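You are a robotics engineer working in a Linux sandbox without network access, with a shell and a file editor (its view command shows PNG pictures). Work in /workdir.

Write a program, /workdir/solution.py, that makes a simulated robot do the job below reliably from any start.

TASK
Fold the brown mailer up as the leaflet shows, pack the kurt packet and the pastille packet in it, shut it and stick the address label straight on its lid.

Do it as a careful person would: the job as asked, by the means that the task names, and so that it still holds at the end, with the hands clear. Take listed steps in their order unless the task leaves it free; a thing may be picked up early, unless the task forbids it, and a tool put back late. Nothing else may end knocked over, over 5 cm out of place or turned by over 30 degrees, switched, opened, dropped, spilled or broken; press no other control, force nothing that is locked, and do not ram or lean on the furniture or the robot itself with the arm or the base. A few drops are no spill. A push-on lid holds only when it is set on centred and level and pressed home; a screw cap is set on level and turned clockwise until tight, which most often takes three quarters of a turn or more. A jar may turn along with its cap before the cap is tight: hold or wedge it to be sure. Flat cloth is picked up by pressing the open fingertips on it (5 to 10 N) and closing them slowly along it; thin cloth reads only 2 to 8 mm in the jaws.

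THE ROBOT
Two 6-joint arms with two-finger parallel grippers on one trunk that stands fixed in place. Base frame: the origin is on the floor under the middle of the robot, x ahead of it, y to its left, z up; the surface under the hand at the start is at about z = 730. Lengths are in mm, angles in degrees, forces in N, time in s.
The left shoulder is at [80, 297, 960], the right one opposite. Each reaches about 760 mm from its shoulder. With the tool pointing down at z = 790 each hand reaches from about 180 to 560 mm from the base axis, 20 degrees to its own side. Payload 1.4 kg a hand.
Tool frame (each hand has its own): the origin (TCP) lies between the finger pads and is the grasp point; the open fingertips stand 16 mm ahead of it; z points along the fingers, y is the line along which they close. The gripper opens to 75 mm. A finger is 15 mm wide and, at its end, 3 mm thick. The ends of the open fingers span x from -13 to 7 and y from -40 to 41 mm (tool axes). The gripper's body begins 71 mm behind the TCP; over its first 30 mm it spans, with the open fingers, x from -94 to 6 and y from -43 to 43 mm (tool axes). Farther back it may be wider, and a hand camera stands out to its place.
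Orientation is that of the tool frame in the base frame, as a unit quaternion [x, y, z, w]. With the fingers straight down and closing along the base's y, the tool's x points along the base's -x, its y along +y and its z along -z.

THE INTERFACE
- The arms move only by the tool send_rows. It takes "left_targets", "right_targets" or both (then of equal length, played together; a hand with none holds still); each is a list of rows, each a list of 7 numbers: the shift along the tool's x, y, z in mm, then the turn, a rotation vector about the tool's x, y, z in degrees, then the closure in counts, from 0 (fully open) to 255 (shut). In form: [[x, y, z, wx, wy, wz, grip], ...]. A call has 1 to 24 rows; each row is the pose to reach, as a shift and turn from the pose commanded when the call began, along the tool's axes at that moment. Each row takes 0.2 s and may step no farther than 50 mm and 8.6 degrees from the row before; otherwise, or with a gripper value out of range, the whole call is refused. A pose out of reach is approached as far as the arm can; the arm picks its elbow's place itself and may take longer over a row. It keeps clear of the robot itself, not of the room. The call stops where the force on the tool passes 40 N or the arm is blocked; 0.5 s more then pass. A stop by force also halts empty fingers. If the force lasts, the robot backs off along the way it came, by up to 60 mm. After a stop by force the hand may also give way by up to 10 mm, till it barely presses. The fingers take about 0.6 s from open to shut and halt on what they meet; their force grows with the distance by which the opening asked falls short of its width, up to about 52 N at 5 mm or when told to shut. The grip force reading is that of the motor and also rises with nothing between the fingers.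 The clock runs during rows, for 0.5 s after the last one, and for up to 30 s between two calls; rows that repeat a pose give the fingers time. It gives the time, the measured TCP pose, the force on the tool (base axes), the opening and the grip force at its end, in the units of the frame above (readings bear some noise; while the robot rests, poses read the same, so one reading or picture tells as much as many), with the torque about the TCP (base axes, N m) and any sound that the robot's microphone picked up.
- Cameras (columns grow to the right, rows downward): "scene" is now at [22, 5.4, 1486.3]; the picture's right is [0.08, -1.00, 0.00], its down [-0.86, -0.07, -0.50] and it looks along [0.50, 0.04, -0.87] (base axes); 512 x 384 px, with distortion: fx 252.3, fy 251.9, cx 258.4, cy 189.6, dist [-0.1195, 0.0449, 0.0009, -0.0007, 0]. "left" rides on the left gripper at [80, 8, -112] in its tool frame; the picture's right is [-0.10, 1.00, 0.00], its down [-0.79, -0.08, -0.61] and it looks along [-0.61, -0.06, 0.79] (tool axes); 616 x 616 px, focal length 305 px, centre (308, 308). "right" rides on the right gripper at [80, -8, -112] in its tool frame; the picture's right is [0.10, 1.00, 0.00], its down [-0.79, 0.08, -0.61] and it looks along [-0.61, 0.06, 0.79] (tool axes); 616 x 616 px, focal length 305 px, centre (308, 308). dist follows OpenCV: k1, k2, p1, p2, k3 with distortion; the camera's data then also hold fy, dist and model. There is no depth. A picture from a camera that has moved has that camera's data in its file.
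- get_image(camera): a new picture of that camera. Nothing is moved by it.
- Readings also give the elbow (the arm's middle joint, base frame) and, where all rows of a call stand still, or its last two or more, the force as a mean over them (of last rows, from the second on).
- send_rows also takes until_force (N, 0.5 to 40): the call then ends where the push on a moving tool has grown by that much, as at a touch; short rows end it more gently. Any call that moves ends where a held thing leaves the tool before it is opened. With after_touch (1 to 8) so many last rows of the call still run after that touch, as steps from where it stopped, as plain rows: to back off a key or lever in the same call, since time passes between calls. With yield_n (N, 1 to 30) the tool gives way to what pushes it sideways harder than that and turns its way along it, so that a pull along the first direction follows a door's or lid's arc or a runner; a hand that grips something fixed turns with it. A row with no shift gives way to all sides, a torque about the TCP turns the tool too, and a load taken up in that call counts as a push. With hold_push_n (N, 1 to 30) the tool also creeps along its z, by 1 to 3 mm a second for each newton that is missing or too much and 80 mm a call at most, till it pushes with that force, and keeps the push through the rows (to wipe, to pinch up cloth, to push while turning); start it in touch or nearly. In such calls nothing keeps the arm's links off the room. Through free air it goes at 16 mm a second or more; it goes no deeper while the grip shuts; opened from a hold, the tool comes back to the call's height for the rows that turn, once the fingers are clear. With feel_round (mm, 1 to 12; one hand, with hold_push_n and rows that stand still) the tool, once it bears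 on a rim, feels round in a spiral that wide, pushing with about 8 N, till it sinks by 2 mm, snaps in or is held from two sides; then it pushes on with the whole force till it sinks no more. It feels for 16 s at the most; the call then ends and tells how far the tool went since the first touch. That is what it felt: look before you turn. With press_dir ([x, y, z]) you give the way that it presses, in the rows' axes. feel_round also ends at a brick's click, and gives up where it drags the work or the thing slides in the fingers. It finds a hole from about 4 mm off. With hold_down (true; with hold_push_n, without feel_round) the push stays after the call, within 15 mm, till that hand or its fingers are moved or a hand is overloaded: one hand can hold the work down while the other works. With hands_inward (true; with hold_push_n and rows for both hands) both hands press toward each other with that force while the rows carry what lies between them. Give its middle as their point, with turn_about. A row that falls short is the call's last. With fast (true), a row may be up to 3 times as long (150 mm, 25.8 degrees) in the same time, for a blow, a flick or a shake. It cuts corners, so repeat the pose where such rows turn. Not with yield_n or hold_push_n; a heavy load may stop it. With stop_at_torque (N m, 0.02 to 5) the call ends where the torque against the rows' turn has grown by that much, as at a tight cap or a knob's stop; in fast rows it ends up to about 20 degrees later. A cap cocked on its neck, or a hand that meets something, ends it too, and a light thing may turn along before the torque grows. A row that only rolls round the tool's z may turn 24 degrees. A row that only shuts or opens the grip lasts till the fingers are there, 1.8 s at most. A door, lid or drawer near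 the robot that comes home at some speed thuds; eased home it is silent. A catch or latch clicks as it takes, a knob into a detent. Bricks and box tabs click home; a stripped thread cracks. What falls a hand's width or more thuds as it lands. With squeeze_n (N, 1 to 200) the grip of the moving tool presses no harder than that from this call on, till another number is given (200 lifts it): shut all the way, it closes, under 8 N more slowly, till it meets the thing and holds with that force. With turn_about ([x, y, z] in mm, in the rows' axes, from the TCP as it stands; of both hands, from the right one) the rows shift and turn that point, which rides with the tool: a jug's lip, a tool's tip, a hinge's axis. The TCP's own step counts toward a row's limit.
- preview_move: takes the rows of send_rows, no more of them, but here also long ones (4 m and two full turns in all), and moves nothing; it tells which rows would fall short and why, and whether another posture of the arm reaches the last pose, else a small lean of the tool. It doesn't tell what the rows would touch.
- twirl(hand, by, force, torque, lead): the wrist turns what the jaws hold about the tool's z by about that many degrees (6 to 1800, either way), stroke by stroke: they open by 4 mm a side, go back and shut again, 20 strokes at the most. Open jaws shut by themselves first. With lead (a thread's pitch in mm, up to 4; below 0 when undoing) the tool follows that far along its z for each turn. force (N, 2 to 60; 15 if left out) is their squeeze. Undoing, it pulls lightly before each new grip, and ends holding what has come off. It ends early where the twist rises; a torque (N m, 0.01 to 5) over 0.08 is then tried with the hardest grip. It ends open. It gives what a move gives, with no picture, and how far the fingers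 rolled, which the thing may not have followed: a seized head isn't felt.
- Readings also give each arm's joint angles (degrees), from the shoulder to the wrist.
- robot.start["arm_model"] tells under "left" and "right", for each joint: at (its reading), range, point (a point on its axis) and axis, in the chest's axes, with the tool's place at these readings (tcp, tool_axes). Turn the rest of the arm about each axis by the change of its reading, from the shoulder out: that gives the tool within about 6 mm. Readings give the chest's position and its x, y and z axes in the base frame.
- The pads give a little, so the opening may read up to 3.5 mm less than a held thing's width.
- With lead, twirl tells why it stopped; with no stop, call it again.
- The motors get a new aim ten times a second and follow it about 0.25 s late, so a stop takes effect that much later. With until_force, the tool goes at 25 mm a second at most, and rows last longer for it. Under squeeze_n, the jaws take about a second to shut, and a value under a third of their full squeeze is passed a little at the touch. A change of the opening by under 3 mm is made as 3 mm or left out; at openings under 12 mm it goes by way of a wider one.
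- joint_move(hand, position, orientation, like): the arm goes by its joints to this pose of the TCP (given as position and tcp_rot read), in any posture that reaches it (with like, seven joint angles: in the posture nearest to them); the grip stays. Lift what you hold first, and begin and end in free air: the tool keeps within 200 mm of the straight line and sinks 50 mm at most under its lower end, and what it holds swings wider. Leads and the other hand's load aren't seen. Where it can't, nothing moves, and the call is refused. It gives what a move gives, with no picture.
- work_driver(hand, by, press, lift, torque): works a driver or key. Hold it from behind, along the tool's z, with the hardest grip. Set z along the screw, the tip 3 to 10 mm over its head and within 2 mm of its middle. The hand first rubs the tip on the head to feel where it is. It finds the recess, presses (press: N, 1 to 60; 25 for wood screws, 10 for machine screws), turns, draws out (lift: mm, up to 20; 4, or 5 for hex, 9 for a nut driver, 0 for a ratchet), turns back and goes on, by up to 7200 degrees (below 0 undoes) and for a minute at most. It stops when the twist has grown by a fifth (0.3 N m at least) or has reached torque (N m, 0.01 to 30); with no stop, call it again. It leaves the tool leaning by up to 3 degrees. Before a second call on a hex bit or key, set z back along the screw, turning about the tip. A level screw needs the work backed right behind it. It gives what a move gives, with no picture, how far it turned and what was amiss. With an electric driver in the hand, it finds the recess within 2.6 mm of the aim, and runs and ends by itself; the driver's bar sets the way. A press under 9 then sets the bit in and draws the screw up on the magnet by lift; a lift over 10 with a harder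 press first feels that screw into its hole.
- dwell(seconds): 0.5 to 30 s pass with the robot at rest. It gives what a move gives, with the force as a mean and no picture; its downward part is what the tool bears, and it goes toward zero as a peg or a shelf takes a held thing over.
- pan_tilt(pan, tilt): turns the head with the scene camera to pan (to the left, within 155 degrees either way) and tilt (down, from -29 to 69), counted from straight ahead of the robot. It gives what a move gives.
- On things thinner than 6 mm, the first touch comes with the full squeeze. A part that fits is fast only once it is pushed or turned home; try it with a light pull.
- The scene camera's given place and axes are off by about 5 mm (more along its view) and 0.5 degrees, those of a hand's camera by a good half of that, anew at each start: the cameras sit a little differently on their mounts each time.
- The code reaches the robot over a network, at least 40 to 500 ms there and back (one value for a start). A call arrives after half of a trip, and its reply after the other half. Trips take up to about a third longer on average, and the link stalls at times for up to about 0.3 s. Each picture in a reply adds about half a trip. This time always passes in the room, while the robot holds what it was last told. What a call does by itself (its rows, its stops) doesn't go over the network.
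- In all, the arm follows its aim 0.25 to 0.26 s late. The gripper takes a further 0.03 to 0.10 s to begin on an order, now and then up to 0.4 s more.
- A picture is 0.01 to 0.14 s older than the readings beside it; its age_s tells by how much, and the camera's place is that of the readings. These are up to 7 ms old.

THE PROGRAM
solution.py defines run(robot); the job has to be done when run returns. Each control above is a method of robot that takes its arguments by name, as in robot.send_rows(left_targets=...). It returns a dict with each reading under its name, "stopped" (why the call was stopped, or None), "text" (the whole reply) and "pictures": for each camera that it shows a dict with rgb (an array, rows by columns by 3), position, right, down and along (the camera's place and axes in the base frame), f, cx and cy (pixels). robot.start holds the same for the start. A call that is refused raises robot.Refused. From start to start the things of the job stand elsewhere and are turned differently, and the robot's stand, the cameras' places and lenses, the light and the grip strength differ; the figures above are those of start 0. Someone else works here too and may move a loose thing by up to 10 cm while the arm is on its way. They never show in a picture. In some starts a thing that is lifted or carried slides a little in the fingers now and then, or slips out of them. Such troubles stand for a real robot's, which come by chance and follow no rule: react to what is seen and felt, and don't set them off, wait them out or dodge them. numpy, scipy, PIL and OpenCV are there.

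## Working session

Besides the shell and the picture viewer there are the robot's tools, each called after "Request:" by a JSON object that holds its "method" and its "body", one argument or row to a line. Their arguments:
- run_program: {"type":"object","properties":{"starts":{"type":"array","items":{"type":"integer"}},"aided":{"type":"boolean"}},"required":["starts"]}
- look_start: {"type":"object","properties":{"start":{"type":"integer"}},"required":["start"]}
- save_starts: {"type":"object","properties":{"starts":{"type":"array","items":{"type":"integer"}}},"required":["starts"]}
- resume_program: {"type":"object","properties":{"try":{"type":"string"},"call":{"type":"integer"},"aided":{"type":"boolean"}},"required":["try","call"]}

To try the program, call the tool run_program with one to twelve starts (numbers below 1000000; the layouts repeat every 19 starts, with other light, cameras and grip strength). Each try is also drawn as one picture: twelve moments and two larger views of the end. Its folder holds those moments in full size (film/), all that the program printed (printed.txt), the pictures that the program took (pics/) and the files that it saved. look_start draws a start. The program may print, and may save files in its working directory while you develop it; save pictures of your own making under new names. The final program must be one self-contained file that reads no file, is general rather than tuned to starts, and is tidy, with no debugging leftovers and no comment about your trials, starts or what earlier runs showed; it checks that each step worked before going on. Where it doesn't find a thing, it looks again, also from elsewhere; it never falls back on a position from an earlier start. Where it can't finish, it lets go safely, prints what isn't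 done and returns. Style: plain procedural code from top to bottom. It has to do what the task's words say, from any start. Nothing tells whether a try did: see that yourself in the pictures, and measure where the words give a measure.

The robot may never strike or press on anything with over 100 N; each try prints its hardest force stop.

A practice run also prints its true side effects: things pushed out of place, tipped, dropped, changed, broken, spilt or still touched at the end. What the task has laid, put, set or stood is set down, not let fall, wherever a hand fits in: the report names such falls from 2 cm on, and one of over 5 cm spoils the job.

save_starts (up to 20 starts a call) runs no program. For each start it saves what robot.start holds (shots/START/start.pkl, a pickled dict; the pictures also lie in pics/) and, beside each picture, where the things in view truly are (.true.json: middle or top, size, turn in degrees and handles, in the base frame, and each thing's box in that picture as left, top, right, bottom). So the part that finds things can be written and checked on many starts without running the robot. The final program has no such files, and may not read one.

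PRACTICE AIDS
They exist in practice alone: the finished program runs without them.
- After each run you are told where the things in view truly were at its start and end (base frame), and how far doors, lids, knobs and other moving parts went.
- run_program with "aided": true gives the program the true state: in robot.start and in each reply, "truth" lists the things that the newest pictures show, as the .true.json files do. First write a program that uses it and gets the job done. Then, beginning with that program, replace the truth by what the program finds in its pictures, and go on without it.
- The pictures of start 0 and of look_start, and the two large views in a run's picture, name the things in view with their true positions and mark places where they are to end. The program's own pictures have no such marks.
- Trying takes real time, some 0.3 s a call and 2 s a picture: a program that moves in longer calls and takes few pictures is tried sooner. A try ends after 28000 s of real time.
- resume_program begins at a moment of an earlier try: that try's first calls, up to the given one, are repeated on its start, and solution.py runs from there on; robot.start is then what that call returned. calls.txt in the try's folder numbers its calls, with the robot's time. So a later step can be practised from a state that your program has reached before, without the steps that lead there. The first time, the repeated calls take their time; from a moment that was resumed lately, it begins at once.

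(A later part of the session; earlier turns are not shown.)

Request:
{"method": "run_program", "body": {
  "starts": [283,295,308,310,311,312,313,315,316,279,285,284],
  "aided": true
}}

```text
start 283: the program ran to its end; ended at 769 s after 380 calls; force stops 2, the hardest at 40 N; side effects: none; picture: runs/076_start283/film.png
truly, at the start (base frame, mm): brown mailer middle [356.0, -79.0, 731.0], turned -56.0 degrees; kurt packet middle [273.0, 404.0, 740.0], turned 1.0 degrees; brown mailer inside top [359.0, -77.0, 733.0], turned -56.0 degrees; pastille packet middle [418.0, 266.0, 739.0], turned 55.0 degrees; address label middle [298.0, -365.0, 805.0], turned -120.0 degrees; brown mailer left back ear middle [366.0, 76.0, 731.0], turned to 0.0 degrees (shut 90.0, open 0.0); brown mailer left inner wall middle [246.0, 87.0, 731.0], turned to 0.0 degrees (shut 90.0, open 0.0); brown mailer left wall top middle [265.0, 58.0, 731.0], turned to 0.0 degrees (shut 90.0, open 0.0); brown mailer right outer wall middle [428.0, -187.0, 731.0], turned to 0.0 degrees (shut 90.0, open 0.0); brown mailer front wall middle [277.0, -132.0, 731.0], turned to 0.0 degrees (shut 90.0, open 0.0); brown mailer right front ear middle [346.0, -234.0, 731.0], turned to -0.0 degrees (shut 90.0, open 0.0); brown mailer left outer wall middle [284.0, 29.0, 731.0], turned to 0.0 degrees (shut 90.0, open 0.0); brown mailer right wall top middle [447.0, -216.0, 731.0], turned to 0.0 degrees (shut 90.0, open 0.0); brown mailer left lid wing middle [453.0, 119.0, 731.0], turned to 0.0 degrees (shut 90.0, open 0.0); brown mailer back wall middle [435.0, -26.0, 731.0], turned to -0.0 degrees (shut 90.0, open 0.0); brown mailer right back ear middle [503.0, -130.0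, 731.0], turned to 0.0 degrees (shut 90.0, open 0.0)
truly, at the end (base frame, mm): address label middle [471.0, 40.0, 794.0], turned -93.0 degrees; label feeder middle [326.0, -381.0, 767.0], turned -121.0 degrees
truly, parts that move: brown mailer left back ear turns from 90 (shut) to 0 (open) degrees: 0 at the start, 0 to 90 on the way, 89.6 at the end; brown mailer left inner wall turns from 90 (shut) to 0 (open) degrees: 0 at the start, 0 to 107.7 on the way, 86.3 at the end; brown mailer left wall top turns from 90 (shut) to 0 (open) degrees: 0 at the start, 0 to 96.8 on the way, 93.1 at the end; brown mailer right outer wall turns from 90 (shut) to 0 (open) degrees: 0 at the start, -0.2 to 90.4 on the way, 89.6 at the end; brown mailer front wall turns from 90 (shut) to 0 (open) degrees: 0 at the start, 0 to 92.7 on the way, 89.3 at the end; brown mailer right front ear turns from 90 (shut) to 0 (open) degrees: -0 at the start, -1.2 to 90 on the way, 89.6 at the end; brown mailer left outer wall turns from 90 (shut) to 0 (open) degrees: 0 at the start, -0.3 to 90.4 on the way, 89.6 at the end; brown mailer right wall top turns from 90 (shut) to 0 (open) degrees: 0 at the start, -0.1 to 99.6 on the way, 92.4 at the end

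start 295: the program ran to its end; ended at 702 s after 392 calls; force stops 0; side effects: none; picture: runs/076_start295/film.png
truly, at the start (base frame, mm): brown mailer middle [356.0, 103.0, 731.0], turned -91.0 degrees; kurt packet middle [402.0, 444.0, 740.0], turned -34.0 degrees; brown mailer inside top [360.0, 103.0, 733.0], turned -91.0 degrees; pastille packet middle [514.0, 293.0, 739.0], turned 78.0 degrees; address label middle [439.0, -247.0, 805.0], turned -73.0 degrees; brown mailer right front ear middle [259.0, -19.0, 731.0], turned to -0.0 degrees (shut 90.0, open 0.0); brown mailer right outer wall middle [353.0, -27.0, 731.0], turned to 0.0 degrees (shut 90.0, open 0.0); brown mailer right wall top middle [352.0, -62.0, 731.0], turned to 0.0 degrees (shut 90.0, open 0.0); brown mailer front wall middle [260.0, 105.0, 731.0], turned to 0.0 degrees (shut 90.0, open 0.0); brown mailer right inner wall middle [351.0, -96.0, 731.0], turned to 0.0 degrees (shut 90.0, open 0.0); brown mailer right back ear middle [447.0, -23.0, 731.0], turned to 0.0 degrees (shut 90.0, open 0.0); brown mailer back wall middle [451.0, 101.0, 731.0], turned to -0.0 degrees (shut 90.0, open 0.0); brown mailer left front ear middle [264.0, 228.0, 731.0], turned to -0.0 degrees (shut 90.0, open 0.0); brown mailer left outer wall middle [359.0, 233.0, 731.0], turned to 0.0 degrees (shut 90.0, open 0.0); brown mailer right lid wing middle [544.0, -12.0, 731.0], turned to 0.0 degrees (shut 90.0, open 0.0); label feeder middle [470.0, -237.0, 767.0], turned -73.0 degrees
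truly, at the end (base frame, mm): address label middle [468.0, 40.0, 794.0], turned -92.0 degrees
truly, parts that move: brown mailer right front ear turns from 90 (shut) to 0 (open) degrees: -0 at the start, -1.4 to 90 on the way, 89.6 at the end; brown mailer right outer wall turns from 90 (shut) to 0 (open) degrees: 0 at the start, -0.2 to 90.4 on the way, 89.6 at the end; brown mailer right wall top turns from 90 (shut) to 0 (open) degrees: 0 at the start, -0.1 to 99.5 on the way, 93.9 at the end; brown mailer front wall turns from 90 (shut) to 0 (open) degrees: 0 at the start, 0 to 92.9 on the way, 89.3 at the end; brown mailer right inner wall turns from 90 (shut) to 0 (open) degrees: 0 at the start, 0 to 106.9 on the way, 85.4 at the end; brown mailer right back ear turns from 90 (shut) to 0 (open) degrees: 0 at the start, 0 to 91.8 on the way, 89.6 at the end; brown mailer back wall turns from 90 (shut) to 0 (open) degrees: -0 at the start, -0 to 91.9 on the way, 91 at the end; brown mailer left front ear turns from 90 (shut) to 0 (open) degrees: -0 at the start, -1.4 to 90 on the way, 89.6 at the end

start 308: the program ran to its end; ended at 761 s after 383 calls; force stops 0; side effects: none; picture: runs/076_start308/film.png
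truly, at the start (base frame, mm): brown mailer middle [339.0, 93.0, 731.0], turned -81.0 degrees; kurt packet middle [417.0, 338.0, 740.0], turned -174.0 degrees; brown mailer inside top [343.0, 93.0, 733.0], turned -81.0 degrees; pastille packet middle [569.0, 345.0, 739.0], turned -27.0 degrees; address label middle [384.0, -403.0, 805.0], turned -77.0 degrees; brown mailer right front ear middle [265.0, -44.0, 731.0], turned to -0.0 degrees (shut 90.0, open 0.0); brown mailer front wall middle [245.0, 78.0, 731.0], turned to 0.0 degrees (shut 90.0, open 0.0); brown mailer right outer wall middle [359.0, -36.0, 731.0], turned to 0.0 degrees (shut 90.0, open 0.0); brown mailer left wall top middle [313.0, 255.0, 731.0], turned to 0.0 degrees (shut 90.0, open 0.0); brown mailer left outer wall middle [319.0, 221.0, 731.0], turned to 0.0 degrees (shut 90.0, open 0.0); brown mailer right wall top middle [365.0, -70.0, 731.0], turned to 0.0 degrees (shut 90.0, open 0.0); brown mailer left inner wall middle [308.0, 289.0, 731.0], turned to 0.0 degrees (shut 90.0, open 0.0); brown mailer right inner wall middle [370.0, -104.0, 731.0], turned to 0.0 degrees (shut 90.0, open 0.0); brown mailer left front ear middle [227.0, 200.0, 731.0], turned to -0.0 degrees (shut 90.0, open 0.0); brown mailer left back ear middle [413.0, 229.0, 731.0], turned to 0.0 degrees (shut 90.0, open 0.0); brown mailer right back ear middle [451.0, -15.0, 731.0], turned to 0.0 degrees (shut 90.0, open 0.0)
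truly, at the end (base frame, mm): address label middle [456.0, 44.0, 794.0], turned -90.0 degrees; label feeder middle [416.0, -395.0, 767.0], turned -77.0 degrees
truly, parts that move: brown mailer right front ear turns from 90 (shut) to 0 (open) degrees: -0 at the start, -0.9 to 90 on the way, 89.6 at the end; brown mailer front wall turns from 90 (shut) to 0 (open) degrees: 0 at the start, 0 to 93.6 on the way, 89.3 at the end; brown mailer right outer wall turns from 90 (shut) to 0 (open) degrees: 0 at the start, -0.2 to 90.4 on the way, 89.6 at the end; brown mailer left wall top turns from 90 (shut) to 0 (open) degrees: 0 at the start, -0.1 to 99.7 on the way, 92.2 at the end; brown mailer left outer wall turns from 90 (shut) to 0 (open) degrees: 0 at the start, -0.6 to 90.4 on the way, 89.6 at the end; brown mailer right wall top turns from 90 (shut) to 0 (open) degrees: 0 at the start, 0 to 99.2 on the way, 92.5 at the end; brown mailer left inner wall turns from 90 (shut) to 0 (open) degrees: 0 at the start, 0 to 103.7 on the way, 87.1 at the end; brown mailer right inner wall turns from 90 (shut) to 0 (open) degrees: 0 at the start, 0 to 109.5 on the way, 86.9 at the end

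start 310: the program ran to its end; ended at 630 s after 352 calls; force stops 0; side effects: none; picture: runs/076_start310/film.png
truly, at the start (base frame, mm): brown mailer middle [487.0, -114.0, 731.0], turned -131.0 degrees; kurt packet middle [380.0, 340.0, 740.0], turned 95.0 degrees; brown mailer inside top [490.0, -116.0, 733.0], turned -131.0 degrees; pastille packet middle [507.0, 196.0, 739.0], turned 40.0 degrees; address label middle [553.0, -481.0, 805.0], turned -81.0 degrees; brown mailer right front ear middle [335.0, -146.0, 731.0], turned to -0.0 degrees (shut 90.0, open 0.0); brown mailer right outer wall middle [402.0, -212.0, 731.0], turned to 0.0 degrees (shut 90.0, open 0.0); brown mailer right wall top middle [380.0, -238.0, 731.0], turned to 0.0 degrees (shut 90.0, open 0.0); brown mailer right inner wall middle [357.0, -264.0, 731.0], turned to 0.0 degrees (shut 90.0, open 0.0); brown mailer front wall middle [415.0, -51.0, 731.0], turned to 0.0 degrees (shut 90.0, open 0.0); brown mailer right back ear middle [478.0, -269.0, 731.0], turned to 0.0 degrees (shut 90.0, open 0.0); brown mailer left front ear middle [497.0, 41.0, 731.0], turned to -0.0 degrees (shut 90.0, open 0.0); brown mailer back wall middle [560.0, -176.0, 731.0], turned to -0.0 degrees (shut 90.0, open 0.0); brown mailer right lid wing middle [559.0, -322.0, 731.0], turned to 0.0 degrees (shut 90.0, open 0.0); brown mailer left outer wall middle [572.0, -15.0, 731.0], turned to 0.0 degrees (shut 90.0, open 0.0); brown mailer lid middle [631.0, -238.0, 731.0], turned to -0.0 degrees (shut 90.0, open 0.0)
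truly, at the end (base frame, mm): brown mailer middle [364.0, -12.0, 731.0], turned -177.0 degrees; kurt packet middle [398.0, -10.0, 743.0], turned 0.0 degrees; brown mailer inside top [364.0, -16.0, 733.0], turned -177.0 degrees; pastille packet middle [329.0, -24.0, 742.0], turned 2.0 degrees; address label middle [553.0, -481.0, 805.0], turned -81.0 degrees
truly, parts that move: brown mailer right front ear turns from 90 (shut) to 0 (open) degrees: -0 at the start, -1 to 90 on the way, 89.6 at the end; brown mailer right outer wall turns from 90 (shut) to 0 (open) degrees: 0 at the start, -0.1 to 90.4 on the way, 89.6 at the end; brown mailer right wall top turns from 90 (shut) to 0 (open) degrees: 0 at the start, 0 to 99.3 on the way, 94.8 at the end; brown mailer right inner wall turns from 90 (shut) to 0 (open) degrees: 0 at the start, -0.1 to 109.8 on the way, 84.5 at the end; brown mailer front wall turns from 90 (shut) to 0 (open) degrees: 0 at the start, 0 to 93.2 on the way, 89.7 at the end; brown mailer right back ear turns from 90 (shut) to 0 (open) degrees: 0 at the start, 0 to 92.3 on the way, 89.6 at the end; brown mailer left front ear turns from 90 (shut) to 0 (open) degrees: -0 at the start, -1 to 94.8 on the way, 89.6 at the end; brown mailer back wall turns from 90 (shut) to 0 (open) degrees: -0 at the start, -0 to 92.1 on the way, 89.2 at the end

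start 311: the program ran to its end; ended at 663 s after 383 calls; force stops 0; side effects: none; picture: runs/076_start311/film.png
truly, at the start (base frame, mm): brown mailer middle [516.0, -15.0, 731.0], turned 89.0 degrees; kurt packet middle [331.0, 389.0, 740.0], turned 134.0 degrees; brown mailer inside top [512.0, -15.0, 733.0], turned 89.0 degrees; pastille packet middle [338.0, 219.0, 739.0], turned -111.0 degrees; address label middle [314.0, -317.0, 805.0], turned -108.0 degrees; brown mailer right lid wing middle [328.0, 100.0, 731.0], turned to 0.0 degrees (shut 90.0, open 0.0); brown mailer left lid wing middle [323.0, -121.0, 731.0], turned to 0.0 degrees (shut 90.0, open 0.0); brown mailer right back ear middle [425.0, 111.0, 731.0], turned to 0.0 degrees (shut 90.0, open 0.0); brown mailer tuck flap middle [236.0, -9.0, 731.0], turned to -0.0 degrees (shut 90.0, open 0.0); brown mailer lid middle [326.0, -11.0, 731.0], turned to -0.0 degrees (shut 90.0, open 0.0); brown mailer right inner wall middle [520.0, 184.0, 731.0], turned to 0.0 degrees (shut 90.0, open 0.0); brown mailer left back ear middle [419.0, -137.0, 731.0], turned to 0.0 degrees (shut 90.0, open 0.0); brown mailer right wall top middle [520.0, 150.0, 731.0], turned to 0.0 degrees (shut 90.0, open 0.0); brown mailer back wall middle [420.0, -13.0, 731.0], turned to -0.0 degrees (shut 90.0, open 0.0); brown mailer right outer wall middle [519.0, 115.0, 731.0], turned to 0.0 degrees (shut 90.0, open 0.0); label feeder middle [346.0, -328.0, 767.0], turned -108.0 degrees
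truly, at the end (base frame, mm): address label middle [463.0, 45.0, 794.0], turned -90.0 degrees; label feeder middle [346.0, -328.0, 767.0], turned -108.0 degrees
truly, parts that move: brown mailer right lid wing turns from 90 (shut) to 0 (open) degrees: 0 at the start, -1 to 93.6 on the way, 89 at the end; brown mailer left lid wing turns from 90 (shut) to 0 (open) degrees: 0 at the start, 0 to 95 on the way, 89 at the end; brown mailer right back ear turns from 90 (shut) to 0 (open) degrees: 0 at the start, 0 to 92 on the way, 89.6 at the end; brown mailer tuck flap turns from 90 (shut) to 0 (open) degrees: -0 at the start, -1.4 to 113.9 on the way, 88.4 at the end; brown mailer lid turns from 90 (shut) to 0 (open) degrees: -0 at the start, -6.7 to 91.1 on the way, 91.1 at the end; brown mailer right inner wall turns from 90 (shut) to 0 (open) degrees: 0 at the start, -0.1 to 109.9 on the way, 87 at the end; brown mailer left back ear turns from 90 (shut) to 0 (open) degrees: 0 at the start, 0 to 90.1 on the way, 89.6 at the end; brown mailer right wall top turns from 90 (shut) to 0 (open) degrees: 0 at the start, 0 to 99.4 on the way, 92.3 at the end

start 312: the program ran to its end; ended at 904 s after 433 calls; force stops 3, the hardest at 44 N; side effects: none; picture: runs/076_start312/film.png
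truly, at the start (base frame, mm): brown mailer middle [452.0, -290.0, 731.0], turned 11.0 degrees; kurt packet middle [418.0, 138.0, 740.0], turned 93.0 degrees; brown mailer inside top [452.0, -286.0, 733.0], turned 11.0 degrees; pastille packet middle [546.0, 114.0, 739.0], turned 90.0 degrees; address label middle [448.0, -530.0, 805.0], turned -114.0 degrees; brown mailer left wall top middle [290.0, -320.0, 731.0], turned to 0.0 degrees (shut 90.0, open 0.0); brown mailer left outer wall middle [325.0, -314.0, 731.0], turned to 0.0 degrees (shut 90.0, open 0.0); brown mailer left inner wall middle [257.0, -327.0, 731.0], turned to 0.0 degrees (shut 90.0, open 0.0); brown mailer left front ear middle [348.0, -405.0, 731.0], turned to -0.0 degrees (shut 90.0, open 0.0); brown mailer left back ear middle [313.0, -220.0, 731.0], turned to 0.0 degrees (shut 90.0, open 0.0); brown mailer front wall middle [470.0, -383.0, 731.0], turned to 0.0 degrees (shut 90.0, open 0.0); brown mailer back wall middle [435.0, -196.0, 731.0], turned to -0.0 degrees (shut 90.0, open 0.0); label feeder middle [478.0, -544.0, 767.0], turned -114.0 degrees; brown mailer left lid wing middle [308.0, -123.0, 731.0], turned to 0.0 degrees (shut 90.0, open 0.0); brown mailer lid middle [417.0, -104.0, 731.0], turned to -0.0 degrees (shut 90.0, open 0.0); brown mailer right front ear middle [591.0, -360.0, 731.0], turned to -0.0 degrees (shut 90.0, open 0.0)
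truly, at the end (base frame, mm): address label middle [475.0, 38.0, 794.0], turned -92.0 degrees; label feeder middle [478.0, -544.0, 767.0], turned -114.0 degrees
truly, parts that move: brown mailer left wall top turns from 90 (shut) to 0 (open) degrees: 0 at the start, -0.1 to 99.5 on the way, 91.8 at the end; brown mailer left outer wall turns from 90 (shut) to 0 (open) degrees: 0 at the start, -0.3 to 90.4 on the way, 89.6 at the end; brown mailer left inner wall turns from 90 (shut) to 0 (open) degrees: 0 at the start, -0.1 to 108.4 on the way, 87.6 at the end; brown mailer left front ear turns from 90 (shut) to 0 (open) degrees: -0 at the start, -1.3 to 90 on the way, 89.6 at the end; brown mailer left back ear turns from 90 (shut) to 0 (open) degrees: 0 at the start, 0 to 90 on the way, 89.6 at the end; brown mailer front wall turns from 90 (shut) to 0 (open) degrees: 0 at the start, 0 to 94.2 on the way, 89.3 at the end; brown mailer back wall turns from 90 (shut) to 0 (open) degrees: -0 at the start, -0 to 91.2 on the way, 91 at the end; brown mailer left lid wing turns from 90 (shut) to 0 (open) degrees: 0 at the start, -1.5 to 93.2 on the way, 89 at the end

start 313: the program ran to its end; ended at 667 s after 381 calls; force stops 0; side effects: none; picture: runs/076_start313/film.png
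truly, at the start (base frame, mm): brown mailer middle [459.0, -32.0, 731.0], turned 139.0 degrees; kurt packet middle [446.0, 298.0, 740.0], turned -68.0 degrees; brown mailer inside top [456.0, -35.0, 733.0], turned 139.0 degrees; pastille packet middle [685.0, 240.0, 739.0], turned 7.0 degrees; address label middle [534.0, -424.0, 805.0], turned -60.0 degrees; brown mailer right inner wall middle [309.0, 99.0, 731.0], turned to 0.0 degrees (shut 90.0, open 0.0); brown mailer right wall top middle [335.0, 76.0, 731.0], turned to 0.0 degrees (shut 90.0, open 0.0); brown mailer right lid wing middle [250.0, -103.0, 731.0], turned to 0.0 degrees (shut 90.0, open 0.0); brown mailer lid middle [334.0, -175.0, 731.0], turned to -0.0 degrees (shut 90.0, open 0.0); brown mailer right outer wall middle [361.0, 53.0, 731.0], turned to 0.0 degrees (shut 90.0, open 0.0); brown mailer back wall middle [396.0, -104.0, 731.0], turned to -0.0 degrees (shut 90.0, open 0.0); brown mailer right back ear middle [304.0, -22.0, 731.0], turned to 0.0 degrees (shut 90.0, open 0.0); brown mailer right front ear middle [428.0, 120.0, 731.0], turned to -0.0 degrees (shut 90.0, open 0.0); brown mailer tuck flap middle [275.0, -243.0, 731.0], turned to -0.0 degrees (shut 90.0, open 0.0); brown mailer left lid wing middle [417.0, -249.0, 731.0], turned to 0.0 degrees (shut 90.0, open 0.0); brown mailer left back ear middle [490.0, -184.0, 731.0], turned to 0.0 degrees (shut 90.0, open 0.0)
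truly, at the end (base frame, mm): address label middle [473.0, 44.0, 794.0], turned -92.0 degrees
truly, parts that move: brown mailer right inner wall turns from 90 (shut) to 0 (open) degrees: 0 at the start, 0 to 107.4 on the way, 86.2 at the end; brown mailer right wall top turns from 90 (shut) to 0 (open) degrees: 0 at the start, -0.1 to 99.6 on the way, 93.2 at the end; brown mailer right lid wing turns from 90 (shut) to 0 (open) degrees: 0 at the start, -1.4 to 94 on the way, 89 at the end; brown mailer lid turns from 90 (shut) to 0 (open) degrees: -0 at the start, -0.6 to 91.1 on the way, 91.1 at the end; brown mailer right outer wall turns from 90 (shut) to 0 (open) degrees: 0 at the start, -0.2 to 90.4 on the way, 89.6 at the end; brown mailer back wall turns from 90 (shut) to 0 (open) degrees: -0 at the start, -0 to 91.2 on the way, 91 at the end; brown mailer right back ear turns from 90 (shut) to 0 (open) degrees: 0 at the start, 0 to 92.8 on the way, 89.6 at the end; brown mailer right front ear turns from 90 (shut) to 0 (open) degrees: -0 at the start, -1.2 to 90 on the way, 89.6 at the end

start 315: the program ran to its end; ended at 746 s after 311 calls; force stops 0; side effects: none; picture: runs/076_start315/film.png
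truly, at the start (base frame, mm): brown mailer middle [418.0, -147.0, 731.0], turned -11.0 degrees; kurt packet middle [328.0, 293.0, 740.0], turned -153.0 degrees; brown mailer inside top [419.0, -143.0, 733.0], turned -11.0 degrees; pastille packet middle [469.0, 277.0, 739.0], turned 4.0 degrees; address label middle [314.0, -393.0, 805.0], turned -55.0 degrees; brown mailer left lid wing middle [345.0, 61.0, 731.0], turned to 0.0 degrees (shut 90.0, open 0.0); brown mailer tuck flap middle [470.0, 128.0, 731.0], turned to -0.0 degrees (shut 90.0, open 0.0); brown mailer lid middle [454.0, 40.0, 731.0], turned to -0.0 degrees (shut 90.0, open 0.0); brown mailer left outer wall middle [291.0, -122.0, 731.0], turned to 0.0 degrees (shut 90.0, open 0.0); brown mailer left wall top middle [256.0, -116.0, 731.0], turned to 0.0 degrees (shut 90.0, open 0.0); brown mailer left front ear middle [279.0, -216.0, 731.0], turned to -0.0 degrees (shut 90.0, open 0.0); brown mailer left inner wall middle [223.0, -110.0, 731.0], turned to 0.0 degrees (shut 90.0, open 0.0); brown mailer left back ear middle [314.0, -31.0, 731.0], turned to 0.0 degrees (shut 90.0, open 0.0); brown mailer back wall middle [436.0, -53.0, 731.0], turned to -0.0 degrees (shut 90.0, open 0.0); brown mailer front wall middle [401.0, -240.0, 731.0], turned to 0.0 degrees (shut 90.0, open 0.0); brown mailer right lid wing middle [562.0, 20.0, 731.0], turned to 0.0 degrees (shut 90.0, open 0.0)
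truly, at the end (base frame, mm): brown mailer middle [452.0, -290.0, 759.0], turned -41.0 degrees; kurt packet middle [335.0, 411.0, 740.0], turned -126.0 degrees; brown mailer inside top [455.0, -287.0, 759.0], turned -41.0 degrees; pastille packet middle [523.0, 370.0, 739.0], turned 30.0 degrees; address label middle [314.0, -393.0, 805.0], turned -55.0 degrees; label feeder middle [341.0, -375.0, 767.0], turned -55.0 degrees; brown mailer front wall middle [415.0, -332.0, 819.0], turned to 67.7 degrees (shut 90.0, open 0.0); brown mailer left front ear middle [361.0, -246.0, 816.0], turned to 85.9 degrees (shut 90.0, open 0.0); brown mailer right front ear middle [507.0, -375.0, 816.0], turned to 85.6 degrees (shut 90.0, open 0.0); brown mailer left outer wall middle [365.0, -202.0, 777.0], turned to 37.3 degrees (shut 90.0, open 0.0); brown mailer left wall top middle [350.0, -177.0, 796.0], turned to -1.2 degrees (shut 90.0, open 0.0); brown mailer left inner wall middle [335.0, -152.0, 813.0], turned to -0.8 degrees (shut 90.0, open 0.0)
truly, parts that move: brown mailer left lid wing turns from 90 (shut) to 0 (open) degrees: 0 at the start, -94.4 to 0.5 on the way, -45.8 at the end; brown mailer tuck flap turns from 90 (shut) to 0 (open) degrees: -0 at the start, -0.7 to 7.2 on the way, 1.1 at the end; brown mailer lid turns from 90 (shut) to 0 (open) degrees: -0 at the start, -0 to 25 on the way, 6 at the end; brown mailer left outer wall turns from 90 (shut) to 0 (open) degrees: 0 at the start, -0.7 to 90.4 on the way, 37.3 at the end; brown mailer left wall top turns from 90 (shut) to 0 (open) degrees: 0 at the start, -1.2 to 10.3 on the way, -1.2 at the end; brown mailer left front ear turns from 90 (shut) to 0 (open) degrees: -0 at the start, -1.1 to 91.6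 on the way, 85.9 at the end; brown mailer left inner wall turns from 90 (shut) to 0 (open) degrees: 0 at the start, -0.8 to 7 on the way, -0.8 at the end; brown mailer left back ear turns from 90 (shut) to 0 (open) degrees: 0 at the start, 0 to 92 on the way, 85.5 at the end

start 316: the program ran to its end; ended at 251 s after 194 calls; force stops 0; side effects: none; picture: runs/076_start316/film.png
truly, at the start (base frame, mm): brown mailer middle [427.0, 150.0, 731.0], turned -168.0 degrees; kurt packet middle [365.0, 518.0, 740.0], turned 108.0 degrees; brown mailer inside top [428.0, 146.0, 733.0], turned -168.0 degrees; pastille packet middle [348.0, 385.0, 739.0], turned -83.0 degrees; address label middle [418.0, -325.0, 805.0], turned -64.0 degrees; brown mailer right back ear middle [326.0, 31.0, 731.0], turned to 0.0 degrees (shut 90.0, open 0.0); brown mailer right lid wing middle [360.0, -60.0, 731.0], turned to 0.0 degrees (shut 90.0, open 0.0); brown mailer right inner wall middle [233.0, 107.0, 731.0], turned to 0.0 degrees (shut 90.0, open 0.0); brown mailer right wall top middle [266.0, 115.0, 731.0], turned to 0.0 degrees (shut 90.0, open 0.0); brown mailer right outer wall middle [300.0, 122.0, 731.0], turned to 0.0 degrees (shut 90.0, open 0.0); brown mailer front wall middle [407.0, 243.0, 731.0], turned to 0.0 degrees (shut 90.0, open 0.0); brown mailer right front ear middle [286.0, 216.0, 731.0], turned to -0.0 degrees (shut 90.0, open 0.0); brown mailer back wall middle [448.0, 56.0, 731.0], turned to -0.0 degrees (shut 90.0, open 0.0); brown mailer lid middle [467.0, -36.0, 731.0], turned to -0.0 degrees (shut 90.0, open 0.0); brown mailer left front ear middle [528.0, 268.0, 731.0], turned to -0.0 degrees (shut 90.0, open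 0.0); brown mailer tuck flap middle [487.0, -124.0, 731.0], turned to -0.0 degrees (shut 90.0, open 0.0)
truly, at the end (base frame, mm): brown mailer middle [407.0, -34.0, 732.0], turned -4.0 degrees; kurt packet middle [365.0, 518.0, 740.0], turned 108.0 degrees; brown mailer inside top [408.0, -30.0, 733.0], turned -4.0 degrees; pastille packet middle [348.0, 385.0, 739.0], turned -83.0 degrees; address label middle [413.0, -330.0, 805.0], turned -61.0 degrees; label feeder middle [441.0, -314.0, 767.0], turned -61.0 degrees
truly, parts that move: brown mailer right back ear turns from 90 (shut) to 0 (open) degrees: 0 at the start, 0 to 0.4 on the way, 0.4 at the end; brown mailer right lid wing turns from 90 (shut) to 0 (open) degrees: 0 at the start, 0 to 0.4 on the way, 0.4 at the end; brown mailer right inner wall turns from 90 (shut) to 0 (open) degrees: 0 at the start, -0.1 to 0.2 on the way, 0.1 at the end; brown mailer right wall top turns from 90 (shut) to 0 (open) degrees: 0 at the start, -0.1 to 0.4 on the way, 0.1 at the end; brown mailer right outer wall turns from 90 (shut) to 0 (open) degrees: 0 at the start, 0 to 0.1 on the way, -0 at the end; brown mailer front wall turns from 90 (shut) to 0 (open) degrees: 0 at the start, 0 to 0.3 on the way, 0 at the end; brown mailer right front ear turns from 90 (shut) to 0 (open) degrees: -0 at the start, -0 to 0.3 on the way, 0.3 at the end; brown mailer back wall turns from 90 (shut) to 0 (open) degrees: -0 at the start, -0.1 to -0 on the way, -0 at the end

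start 279: the program ran to its end; ended at 696 s after 372 calls; force stops 1, the hardest at 40 N; side effects: none; picture: runs/076_start279/film.png
truly, at the start (base frame, mm): brown mailer middle [391.0, -179.0, 731.0], turned 32.0 degrees; kurt packet middle [415.0, 165.0, 740.0], turned 116.0 degrees; brown mailer inside top [389.0, -176.0, 733.0], turned 32.0 degrees; pastille packet middle [408.0, 401.0, 739.0], turned 174.0 degrees; address label middle [277.0, -508.0, 805.0], turned -86.0 degrees; brown mailer left outer wall middle [281.0, -249.0, 731.0], turned to 0.0 degrees (shut 90.0, open 0.0); brown mailer back wall middle [339.0, -98.0, 731.0], turned to -0.0 degrees (shut 90.0, open 0.0); brown mailer left back ear middle [236.0, -166.0, 731.0], turned to 0.0 degrees (shut 90.0, open 0.0); brown mailer left wall top middle [252.0, -267.0, 731.0], turned to 0.0 degrees (shut 90.0, open 0.0); brown mailer front wall middle [442.0, -259.0, 731.0], turned to 0.0 degrees (shut 90.0, open 0.0); brown mailer left front ear middle [337.0, -325.0, 731.0], turned to -0.0 degrees (shut 90.0, open 0.0); brown mailer tuck flap middle [241.0, 57.0, 731.0], turned to -0.0 degrees (shut 90.0, open 0.0); brown mailer left inner wall middle [223.0, -286.0, 731.0], turned to 0.0 degrees (shut 90.0, open 0.0); brown mailer lid middle [289.0, -19.0, 731.0], turned to -0.0 degrees (shut 90.0, open 0.0); brown mailer right outer wall middle [501.0, -109.0, 731.0], turned to 0.0 degrees (shut 90.0, open 0.0); brown mailer right lid wing middle [382.0, 41.0, 731.0], turned to 0.0 degrees (shut 90.0, open 0.0)
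truly, at the end (base frame, mm): address label middle [470.0, 35.0, 794.0], turned -92.0 degrees; label feeder middle [310.0, -506.0, 767.0], turned -86.0 degrees
truly, parts that move: brown mailer left outer wall turns from 90 (shut) to 0 (open) degrees: 0 at the start, -0.4 to 90.4 on the way, 89.6 at the end; brown mailer back wall turns from 90 (shut) to 0 (open) degrees: -0 at the start, -0.1 to 91.6 on the way, 91 at the end; brown mailer left back ear turns from 90 (shut) to 0 (open) degrees: 0 at the start, 0 to 90 on the way, 89.6 at the end; brown mailer left wall top turns from 90 (shut) to 0 (open) degrees: 0 at the start, 0 to 99.6 on the way, 92.5 at the end; brown mailer front wall turns from 90 (shut) to 0 (open) degrees: 0 at the start, 0 to 94.3 on the way, 89.3 at the end; brown mailer left front ear turns from 90 (shut) to 0 (open) degrees: -0 at the start, -1.2 to 90 on the way, 89.6 at the end; brown mailer tuck flap turns from 90 (shut) to 0 (open) degrees: -0 at the start, -2.3 to 122.5 on the way, 88.5 at the end; brown mailer left inner wall turns from 90 (shut) to 0 (open) degrees: 0 at the start, 0 to 105.7 on the way, 86.9 at the end

start 285: the program ran to its end; ended at 674 s after 363 calls; force stops 0; side effects: none; picture: runs/076_start285/film.png
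truly, at the start (base frame, mm): brown mailer middle [418.0, 52.0, 731.0], turned -132.0 degrees; kurt packet middle [549.0, 519.0, 740.0], turned 119.0 degrees; brown mailer inside top [421.0, 50.0, 733.0], turned -132.0 degrees; pastille packet middle [305.0, 373.0, 739.0], turned 162.0 degrees; address label middle [431.0, -371.0, 805.0], turned -67.0 degrees; brown mailer right wall top middle [309.0, -71.0, 731.0], turned to 0.0 degrees (shut 90.0, open 0.0); brown mailer right front ear middle [265.0, 22.0, 731.0], turned to -0.0 degrees (shut 90.0, open 0.0); brown mailer right outer wall middle [332.0, -45.0, 731.0], turned to 0.0 degrees (shut 90.0, open 0.0); brown mailer right inner wall middle [286.0, -97.0, 731.0], turned to 0.0 degrees (shut 90.0, open 0.0); brown mailer right back ear middle [406.0, -103.0, 731.0], turned to 0.0 degrees (shut 90.0, open 0.0); brown mailer front wall middle [347.0, 115.0, 731.0], turned to 0.0 degrees (shut 90.0, open 0.0); brown mailer left front ear middle [429.0, 207.0, 731.0], turned to -0.0 degrees (shut 90.0, open 0.0); brown mailer back wall middle [490.0, -11.0, 731.0], turned to -0.0 degrees (shut 90.0, open 0.0); brown mailer right lid wing middle [487.0, -157.0, 731.0], turned to 0.0 degrees (shut 90.0, open 0.0); brown mailer left outer wall middle [504.0, 150.0, 731.0], turned to 0.0 degrees (shut 90.0, open 0.0); brown mailer left wall top middle [527.0, 176.0, 731.0], turned to 0.0 degrees (shut 90.0, open 0.0)
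truly, at the end (base frame, mm): address label middle [463.0, 52.0, 794.0], turned -85.0 degrees; label feeder middle [462.0, -358.0, 767.0], turned -67.0 degrees
truly, parts that move: brown mailer right wall top turns from 90 (shut) to 0 (open) degrees: 0 at the start, 0 to 99.6 on the way, 93 at the end; brown mailer right front ear turns from 90 (shut) to 0 (open) degrees: -0 at the start, -1.1 to 90 on the way, 89.6 at the end; brown mailer right outer wall turns from 90 (shut) to 0 (open) degrees: 0 at the start, -0.1 to 90.4 on the way, 89.6 at the end; brown mailer right inner wall turns from 90 (shut) to 0 (open) degrees: 0 at the start, 0 to 108.2 on the way, 86.4 at the end; brown mailer right back ear turns from 90 (shut) to 0 (open) degrees: 0 at the start, 0 to 91.4 on the way, 89.6 at the end; brown mailer front wall turns from 90 (shut) to 0 (open) degrees: 0 at the start, 0 to 92.4 on the way, 89.3 at the end; brown mailer left front ear turns from 90 (shut) to 0 (open) degrees: -0 at the start, -1.1 to 90 on the way, 89.6 at the end; brown mailer back wall turns from 90 (shut) to 0 (open) degrees: -0 at the start, -0 to 91.2 on the way, 91 at the end

start 284: the program ran to its end; ended at 914 s after 446 calls; force stops 1, the hardest at 40 N; side effects: none; picture: runs/076_start284/film.png
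truly, at the start (base frame, mm): brown mailer middle [443.0, 67.0, 731.0], turned -123.0 degrees; kurt packet middle [291.0, 396.0, 740.0], turned -94.0 degrees; brown mailer inside top [446.0, 65.0, 733.0], turned -123.0 degrees; pastille packet middle [337.0, 253.0, 739.0], turned 94.0 degrees; address label middle [480.0, -373.0, 805.0], turned -71.0 degrees; brown mailer right inner wall middle [333.0, -99.0, 731.0], turned to 0.0 degrees (shut 90.0, open 0.0); brown mailer right wall top middle [352.0, -71.0, 731.0], turned to 0.0 degrees (shut 90.0, open 0.0); brown mailer right outer wall middle [371.0, -42.0, 731.0], turned to 0.0 degrees (shut 90.0, open 0.0); brown mailer right front ear middle [296.0, 15.0, 731.0], turned to -0.0 degrees (shut 90.0, open 0.0); brown mailer right back ear middle [453.0, -88.0, 731.0], turned to 0.0 degrees (shut 90.0, open 0.0); brown mailer front wall middle [363.0, 119.0, 731.0], turned to 0.0 degrees (shut 90.0, open 0.0); brown mailer right lid wing middle [541.0, -130.0, 731.0], turned to 0.0 degrees (shut 90.0, open 0.0); brown mailer back wall middle [522.0, 14.0, 731.0], turned to -0.0 degrees (shut 90.0, open 0.0); brown mailer left front ear middle [432.0, 222.0, 731.0], turned to -0.0 degrees (shut 90.0, open 0.0); brown mailer lid middle [601.0, -37.0, 731.0], turned to -0.0 degrees (shut 90.0, open 0.0); brown mailer left outer wall middle [514.0, 175.0, 731.0], turned to 0.0 degrees (shut 90.0, open 0.0)
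truly, at the end (base frame, mm): address label middle [469.0, 39.0, 794.0], turned -93.0 degrees; label feeder middle [511.0, -362.0, 767.0], turned -71.0 degrees
truly, parts that move: brown mailer right inner wall turns from 90 (shut) to 0 (open) degrees: 0 at the start, 0 to 108.9 on the way, 89.7 at the end; brown mailer right wall top turns from 90 (shut) to 0 (open) degrees: 0 at the start, 0 to 99.5 on the way, 89.7 at the end; brown mailer right outer wall turns from 90 (shut) to 0 (open) degrees: 0 at the start, -0.6 to 90.4 on the way, 89.6 at the end; brown mailer right front ear turns from 90 (shut) to 0 (open) degrees: -0 at the start, -0.1 to 90 on the way, 89.6 at the end; brown mailer right back ear turns from 90 (shut) to 0 (open) degrees: 0 at the start, 0 to 93.8 on the way, 89.6 at the end; brown mailer front wall turns from 90 (shut) to 0 (open) degrees: 0 at the start, 0 to 93.1 on the way, 89.3 at the end; brown mailer right lid wing turns from 90 (shut) to 0 (open) degrees: 0 at the start, -0.5 to 99.1 on the way, 89 at the end; brown mailer back wall turns from 90 (shut) to 0 (open) degrees: -0 at the start, -0 to 92 on the way, 91 at the end
```

```bash
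cd /workdir && for s in 283 295 308 310 311 312 313 315 316 279 285 284; do echo "== $s"; grep -v "beyond reach" runs/076_start$s/log.txt | grep -E "FAILED|GAVE|WEAK|LAB end|stopped in|lifted" | sed -E "s/\(the readings.*//; s/; the commanded.*//; s/ tip .*lid/ lid/; s/ wL.*//" | cut -c1-150 | head -14; done
```

```text
== 283
  TEXT 78.1 ['stopped in row 19 (left hand): the force on the tool passed its limit at 40 N 
  TEXT 685.3 ['stopped in row 4 (right hand): the force on the tool passed its limit at 40 N 
  FAILED stage an arm met something
    LAB end t767.2 [471.0, 40.0, 794.0] -93.0 2 on box [ 3.  9. 64.] -0 lid90.0 [461.9  43.6 -92.5]
== 295
  TEXT 501.1 ['stopped in row 5 (left hand): the held thing left the tool
    LAB end t700.9 [468.0, 40.0, 794.0] -92.0 2 on box [ 3.  7. 64.] 1 lid90.0 [461.6  43.5 -92.7]
== 308
  WEAK tuck
     lifted t621.5 B91.1 lid39.1 tuck44.9
    LAB end t759.7 [456.0, 44.0, 794.0] -90.0 2 on box [-2. -8. 64.] 1 lid90.0 [463.7  41.4 -91. ]
== 310
  WEAK drop
     lifted t586.1 B89.0 lid34.7 tuck10.2
  TEXT 618.2 ['stopped in row 20 (right hand): the arm was blocked
  FAILED an arm met something
GAVE UP the mailer is not where or as it should be 630.3 None
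== 311
    LAB end t662.9 [463.0, 45.0, 794.0] -90.0 2 on box [-3.  2. 64.] 0 lid90.0 [460.7  41.7 -90.2]
== 312
  TEXT 332.5 ['stopped in row 6 (right hand): the force on the tool passed its limit at 40 N 
  FAILED an arm met something
  FAILED {'right front ear': 84, 'right back ear': 1}
  TEXT 414.5 ['stopped in row 6 (left hand): the force on the tool passed its limit at 40 N 
  FAILED an arm met something
  FAILED {'left front ear': 86, 'left back ear': 1}
  TEXT 499.8 ['heard: click, click', 'stopped in row 8 (left hand): the force on the tool passed its limit at 44 N 
  WEAK tuck
     lifted t756.0 B91.0 lid40.3 tuck45.7
    LAB end t901.5 [475.0, 38.0, 794.0] -92.0 2 on box [ 4. 11. 64.] -0 lid90.0 [463.9  42.8 -91.9]
== 313
  WEAK drop
  WEAK flap
  TEXT 565.4 ['stopped in row 4 (right hand): the held thing left the tool
    LAB end t666.1 [473.0, 44.0, 794.0] -92.0 2 on box [-0.  7. 64.] 0 lid90.0 [466.3  43.9 -92.3]
== 315
  FAILED the left hand missed its grip
  FAILED lock
  FAILED the left hand missed its grip
  TEXT 494.3 ['stopped in row 16 (left hand): the arm was blocked (hand on something outside)
  FAILED the left hand missed its grip
  FAILED lock
  FAILED the left hand missed its grip
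  FAILED lock
  FAILED the left hand missed its grip
  FAILED lock
  FAILED the left hand missed its grip
  FAILED lock
  FAILED the left hand missed its grip
  FAILED lock
== 316
GAVE UP the flat mailer was not found 250.3 None
== 279
  TEXT 243.6 ['stopped in row 6 (left hand): the force on the tool passed its limit at 40 N 
  FAILED an arm met something
  FAILED {'right front ear': 88, 'right back ear': 1}
    LAB end t694.9 [470.0, 35.0, 794.0] -92.0 2 on box [ 9.  5. 64.] -1 lid90.0 [465.3  44.  -90.8]
== 285
    LAB end t673.1 [463.0, 52.0, 794.0] -85.0 2 on box [-1.  9. 64.] 0 lid90.0 [454.1  50.3 -85.2]
== 284
  TEXT 81.2 ['stopped in row 23 (right hand): the force on the tool passed its limit at 40 N 
     lifted t760.6 B91.1 lid35.6 tuck11.2
    LAB end t911.5 [469.0, 39.0, 794.0] -93.0 2 on box [ 1.  6. 64.] -3 lid90.0 [462.9  40.4 -89.8]
```

```bash
cd /workdir && grep -v "beyond reach" runs/076_start316/log.txt | cut -c1-200 | head -50; cat src/d_calib.py
```

```text
  calibrated [16] [0.4 1.9 4.1]
  calibrated [16] [0.4 1.8 4.1]
places [410.   -2.5  -4. ] {'right': array([436., 110., -90.]), 'left': array([436., -10., -90.]), 'ears': array([436., 100., -90.])}
stroke to [ 377.6   92.2 -103.9]
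  LOOK 1 t58 share 0.96 x 390(386) y 93(93) yaw -112(-112)
stroke to [385.   19.6 -43. ]
  LOOK 2 t70 share 0.97 x 396(393) y 29(29) yaw -43(-43)
stroke to [407.6   0.1  -6.8]
  LOOK 3 t80 share 0.99 x 403(399) y 10(10) yaw -13(-13)
stroke to [409.   -1.   -2.6]
  LOOK 4 t89 share 0.99 x 408(404) y 3(4) yaw -4(-4)
GAVE UP the flat mailer was not found 250.3 None

# ---------------------------------------------------------------- finding the blank, calibrating on it

ARM_SPREAD = np.repeat([3.0, 3.0, 2.0, 10.0, 0.3, 2.7], 3)
SCENE_SPREAD = np.repeat([0.5, 5.0], 3)
FINGER_ENDS = np.array([(5.8, 39.4, 16), (5.8, -39.4, 16)])


def flat_blank(x, y, yaw):
    return {**{name: 0.0 for name in PANELS}, 'x': x, 'y': y, 'yaw': yaw}


def from_above(view, image, z, xs, ys):
    """The image as a map of the level z, rows along x and columns along y; NaN where it can't be seen."""
    X, Y = np.meshgrid(xs, ys, indexing='ij')
    uv = pixels(view, camera_pose(view), np.stack([X, Y, 0 * X + z], -1))
    return sample(np.where(view.hidden, np.nan, image), uv)


def find_mailer(view, like):
    """Slides and turns the shape of a mailer folded like this over the brown parts of the table; None if it fits nowhere."""
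    cell, half, eye = 5.0, 85, camera_pose(view)[:3, 3]
    xs, ys = np.arange(-200, 1100, cell), np.arange(-850, 850, cell)
    red = from_above(view, view.red, TABLE + CARD, xs, ys)
    bare = np.nanpercentile(red[(xs > 270) & (xs < 680)][:, abs(ys) < 450], 30)
    brown = np.nan_to_num(np.where(np.isnan(red), np.nan, np.where(red > bare + 0.28, 1, -1))).astype(np.float32)
    best = (0.55, None)
    for yaw in np.arange(-180, 180, 4.0):
        shape = np.zeros((2 * half + 1,) * 2, np.uint8)
        for T, slab in zip(frames({**like, 'yaw': yaw}).values(), SLABS):
            rays = apply(T, slab[1]) - eye
            shadow = eye + rays * (TABLE + CARD - eye[2]) / rays[:, 2:] - (like['x'], like['y'], 0)
            cv2.fillPoly(shape, [np.rint(shadow[:, 1::-1] / cell + half).astype(np.int32)], 1)
        rim = cv2.dilate(shape, np.ones((9, 9), np.uint8)) - shape
        score = cv2.matchTemplate(brown, (shape / shape.sum() - rim / rim.sum()).astype(np.float32) / 2, cv2.TM_CCORR)
        i, j = np.unravel_index(score.argmax(), score.shape)
        if score[i, j] > best[0]:
            best = (score[i, j], {**like, 'x': xs[i + half], 'y': ys[j + half], 'yaw': yaw})
    return best[1] and fit_mailer([view], [best[1]], {'x': 6, 'y': 6, 'yaw': 3})[0]


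def turned_to_fit(view, box):
    """The pose of a hand's camera, which may be several degrees off, turned so that it sees the flat blank where it is."""
    camera, pivot = camera_pose(view), pivot_of(view)
    sort_pixels(view, camera, box)
    kind = np.pad(cv2.GaussianBlur(view.kind, (0, 0), 3), 1)
    panel, P, out = EDGE_PANEL[::3], EDGE_POINT[::3], np.cross(EDGE_WAY[::3], UP) * 5
    turns = np.array(np.meshgrid(*[np.arange(-7.5, 8, 1.25)] * 3)).reshape(3, -1).T
    Rs = Rot.from_rotvec(turns, degrees=True).as_matrix()
    sides = []
    for s in (1, -1):
        uv = pixels(view, camera, (placed(box, panel, P + s * out) - pivot) @ Rs + pivot)
        u, v = np.moveaxis(np.rint(uv).clip(-1, len(view.kind)).astype(int) + 1, -1, 0)
        sides.append(kind[v, u])
    score = np.minimum(np.maximum(*sides), -np.minimum(*sides)).clip(0).sum(1)
    return nudge(np.r_[turns[score.argmax()], 0, 0, 0], pivot) @ camera


def sighting(view, box, camera, reaches):
    """The camera's pose in the flat blank's axes as one picture tells it, and how firmly; None if too little of it fits."""
    pivot = pivot_of(view)
    sort_pixels(view, camera, box)
    for reach in reaches:
        edges = find_edges(view, camera, box, reach)
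        fit = least_squares(lambda x: np.r_[misses(edges, nudge(x, pivot) @ camera, box), x * 0.05], np.zeros(6),
                            loss='cauchy', f_scale=reach / 6, max_nfev=12)
        camera = nudge(fit.x, pivot) @ camera
    miss = misses(edges, camera, box)
    good = abs(miss) < 1.5
    if good.sum() < max(40, 0.6 * len(edges.expected)):
        return None
    J = np.column_stack([(misses(edges, camera @ nudge(d), box) - miss) / 0.01 for d in 0.01 * np.eye(6)])[good]
    noise = np.repeat([0.01, 0.1] if view.name == 'scene' else [0.08, 0.3], 3)
    weight = np.linalg.cholesky(np.linalg.inv(2.25 * np.linalg.inv(J.T @ J + 1e-6 * np.eye(6)) + np.diag(noise ** 2))).T
    return SimpleNamespace(view=view, camera=inverse(frames(box)['base']) @ camera, weight=weight)


def finger_ends(views):
    """Where the ends of the open fingers show in a hand's pictures: the tops of two dark wedges."""
    found = []
    for u, v in np.rint(pixels(views[0], S.mount[views[0].name], FINGER_ENDS)).astype(int):
        patch = np.exp(np.max([view.light[v - 24:v + 24, u - 24:u + 24] for view in views], 0))
        patch = cv2.resize(patch, None, fx=4, fy=4, interpolation=cv2.INTER_CUBIC)
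        dark = patch < (np.percentile(patch[-40:], 10) + np.percentile(patch[:60], 30)) / 2
        _, labels, stats, _ = cv2.connectedComponentsWithStats(dark.astype(np.uint8))
        rows, columns = np.nonzero(labels == 1 + stats[1:, 4].argmax())
        found.append((u - 24.5 + (columns[rows <= rows.min() + 4].mean() + 0.5) / 4, v - 24.5 + rows.min() / 4))
    return np.array(found)


def calibrate():
    """Finds the errors of both arms and of the three cameras, and the blank's places, from all sightings."""
    spread = np.r_[ARM_SPREAD, ARM_SPREAD, SCENE_SPREAD]
    lenses = {s.view.name: s.view for s in S.rounds[0].sightings}

    def errors(x):
        return {'left': x[:18], 'right': x[18:36], 'scene': x[36:42]}

    def residuals(x):
        err, parts = errors(x), []
        for taken, place in zip(S.rounds, x[42:].reshape(-1, 3)):
            base = pose([*place[:2], TABLE], rz(place[2]))
            for s in taken.sightings:
                D = inverse(camera_pose(s.view, err[s.view.name])) @ base @ s.camera
                parts.append(s.weight @ np.r_[turn_of(D[:3, :3]), D[:3, 3]])
        parts += [2 * (pixels(lenses[h], S.mount[h] @ nudge(err[h][12:]), FINGER_ENDS) - S.ends[h]).ravel() for h in SIDE]
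        return np.concatenate(parts + [x[:42] / spread])

    x = np.r_[S.err['left'], S.err['right'], S.err['scene'], np.ravel([r.place for r in S.rounds])]
    x = robust_fit(residuals, x, (200, 30, 8, 3, 2), plain=8 + 42)
    S.err = errors(x)
    for taken, place in zip(S.rounds, x[42:].reshape(-1, 3)):
        taken.place = place
    S.box = flat_blank(*x[-3:]);say('  calibrated',[len(r.sightings) for r in S.rounds],np.percentile(abs(residuals(x)),[50,90,99]))


def rest(h):
    """The route to a place at the side from which the arm hides nothing of the table."""
    return route(h, (170, 510 * SIDE[h], 985), rz(25 * SIDE[h]) @ DOWN, over=TABLE + 190)


def overview():
    fly({h: rest(h) for h in SIDE})
    return take_view('scene')


def far_poses(h):
    s = SIDE[h]
    x, y = np.clip(at(0, 40, 0)[:2], (380, -110), (450, 110))
    return [(vec(x + dx, y + s * dy, z), lean(s * heading, angle, s * roll)) for dx, dy, z, heading, angle, roll in (
        (-30, 180, 900, 170, 5, 0), (-50, 140, 850, 140, 30, 0), (10, 150, 860, 120, 40, 55), (20, 130, 850, 90, 12, 0),
        (50, 190, 860, 90, 30, -5), (-40, 170, 850, 70, 8, 0), (0, 150, 880, 110, 25, -10))]


def working_poses(h):
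    """Poses close over the blank that are like those of the folding."""
    poses = {'left': ((0, 300, 35, 12, 15), (0, 270, 45, 45, 10), (0, 130, 50, 60, 25), (20, 180, 45, 40, 28), (30, 80, 45, 0, 22),
                      (-10, 20, 45, 30, 12), (40, 110, 70, 0, 55), (-70, 190, 50, 10, 0)),
             'right': ((0, 30, 35, 25, 12), (20, -130, 45, 45, 10), (20, -140, 50, 56, 22), (30, -50, 45, 0, 22), (40, -110, 70, 0, 55),
                       (-20, -150, 50, 35, 10), (60, -130, 60, 40, 28), (-70, -60, 50, 10, 0))}
    poses = [(at(x, y, z), slanted(own_side(h), outward, backward)) for x, y, z, outward, backward in poses[h]]
    return [(p + next((z for z in range(0, 50, 5) if gap_to_things(balls(h, joints_for(h, p + z * UP, R), 75)) > 15), 50) * UP, R) for p, R in poses]


def calibration_round(poses):
    """Takes pictures of the flat blank from these poses and calibrates anew; False if it moved meanwhile or doesn't fit."""
    views = [overview()]
    S.box = find_mailer(views[0], flat_blank(400, 0, 0))
    if not S.box:
        return False
    for k, pair in enumerate(zip(*map(poses, SIDE))):
        fly({h: route(h, p, R, opening=75, over=TABLE + (0 if k else 150)) + [way(p, R, hold=1)] for h, (p, R) in zip(SIDE, pair)})
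        views += [take_view(h) for h in SIDE]
    views.append(overview())
    again = find_mailer(views[-1], S.box)
    if not again or abs(wrap(place_of(again) - place_of(S.box))).max() > 2:
        return False
    if not S.rounds:
        S.ends = {h: finger_ends([v for v in views if v.name == h]) for h in SIDE}
    S.rounds.append(SimpleNamespace(place=place_of(S.box)))
    for reaches in ((14, 8, 4), (6, 4, 3)):
        rough = len(S.rounds) == 1 and reaches[0] == 14
        found = [sighting(v, S.box, turned_to_fit(v, S.box) if rough and v.name in SIDE else camera_pose(v), reaches[v.name == 'scene':])
                 for v in views]
        S.rounds[-1].sightings = [s for s in found if s]
        if any(sum(s.view.name == name for s in found if s) < least for name, least in (('left', 3), ('right', 3), ('scene', 1))):
            S.rounds.pop()
            return False
        calibrate()
    S.overview = views[-1]
    return True


def calibrate_on_blank(poses):
    for pan in (None, None, 0, 25, -25):
        if pan is not None:
            heard(S.robot.pan_tilt(pan=pan, tilt=58))
        if calibration_round(poses):
            return
    raise GiveUp('the flat mailer was not found')
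```

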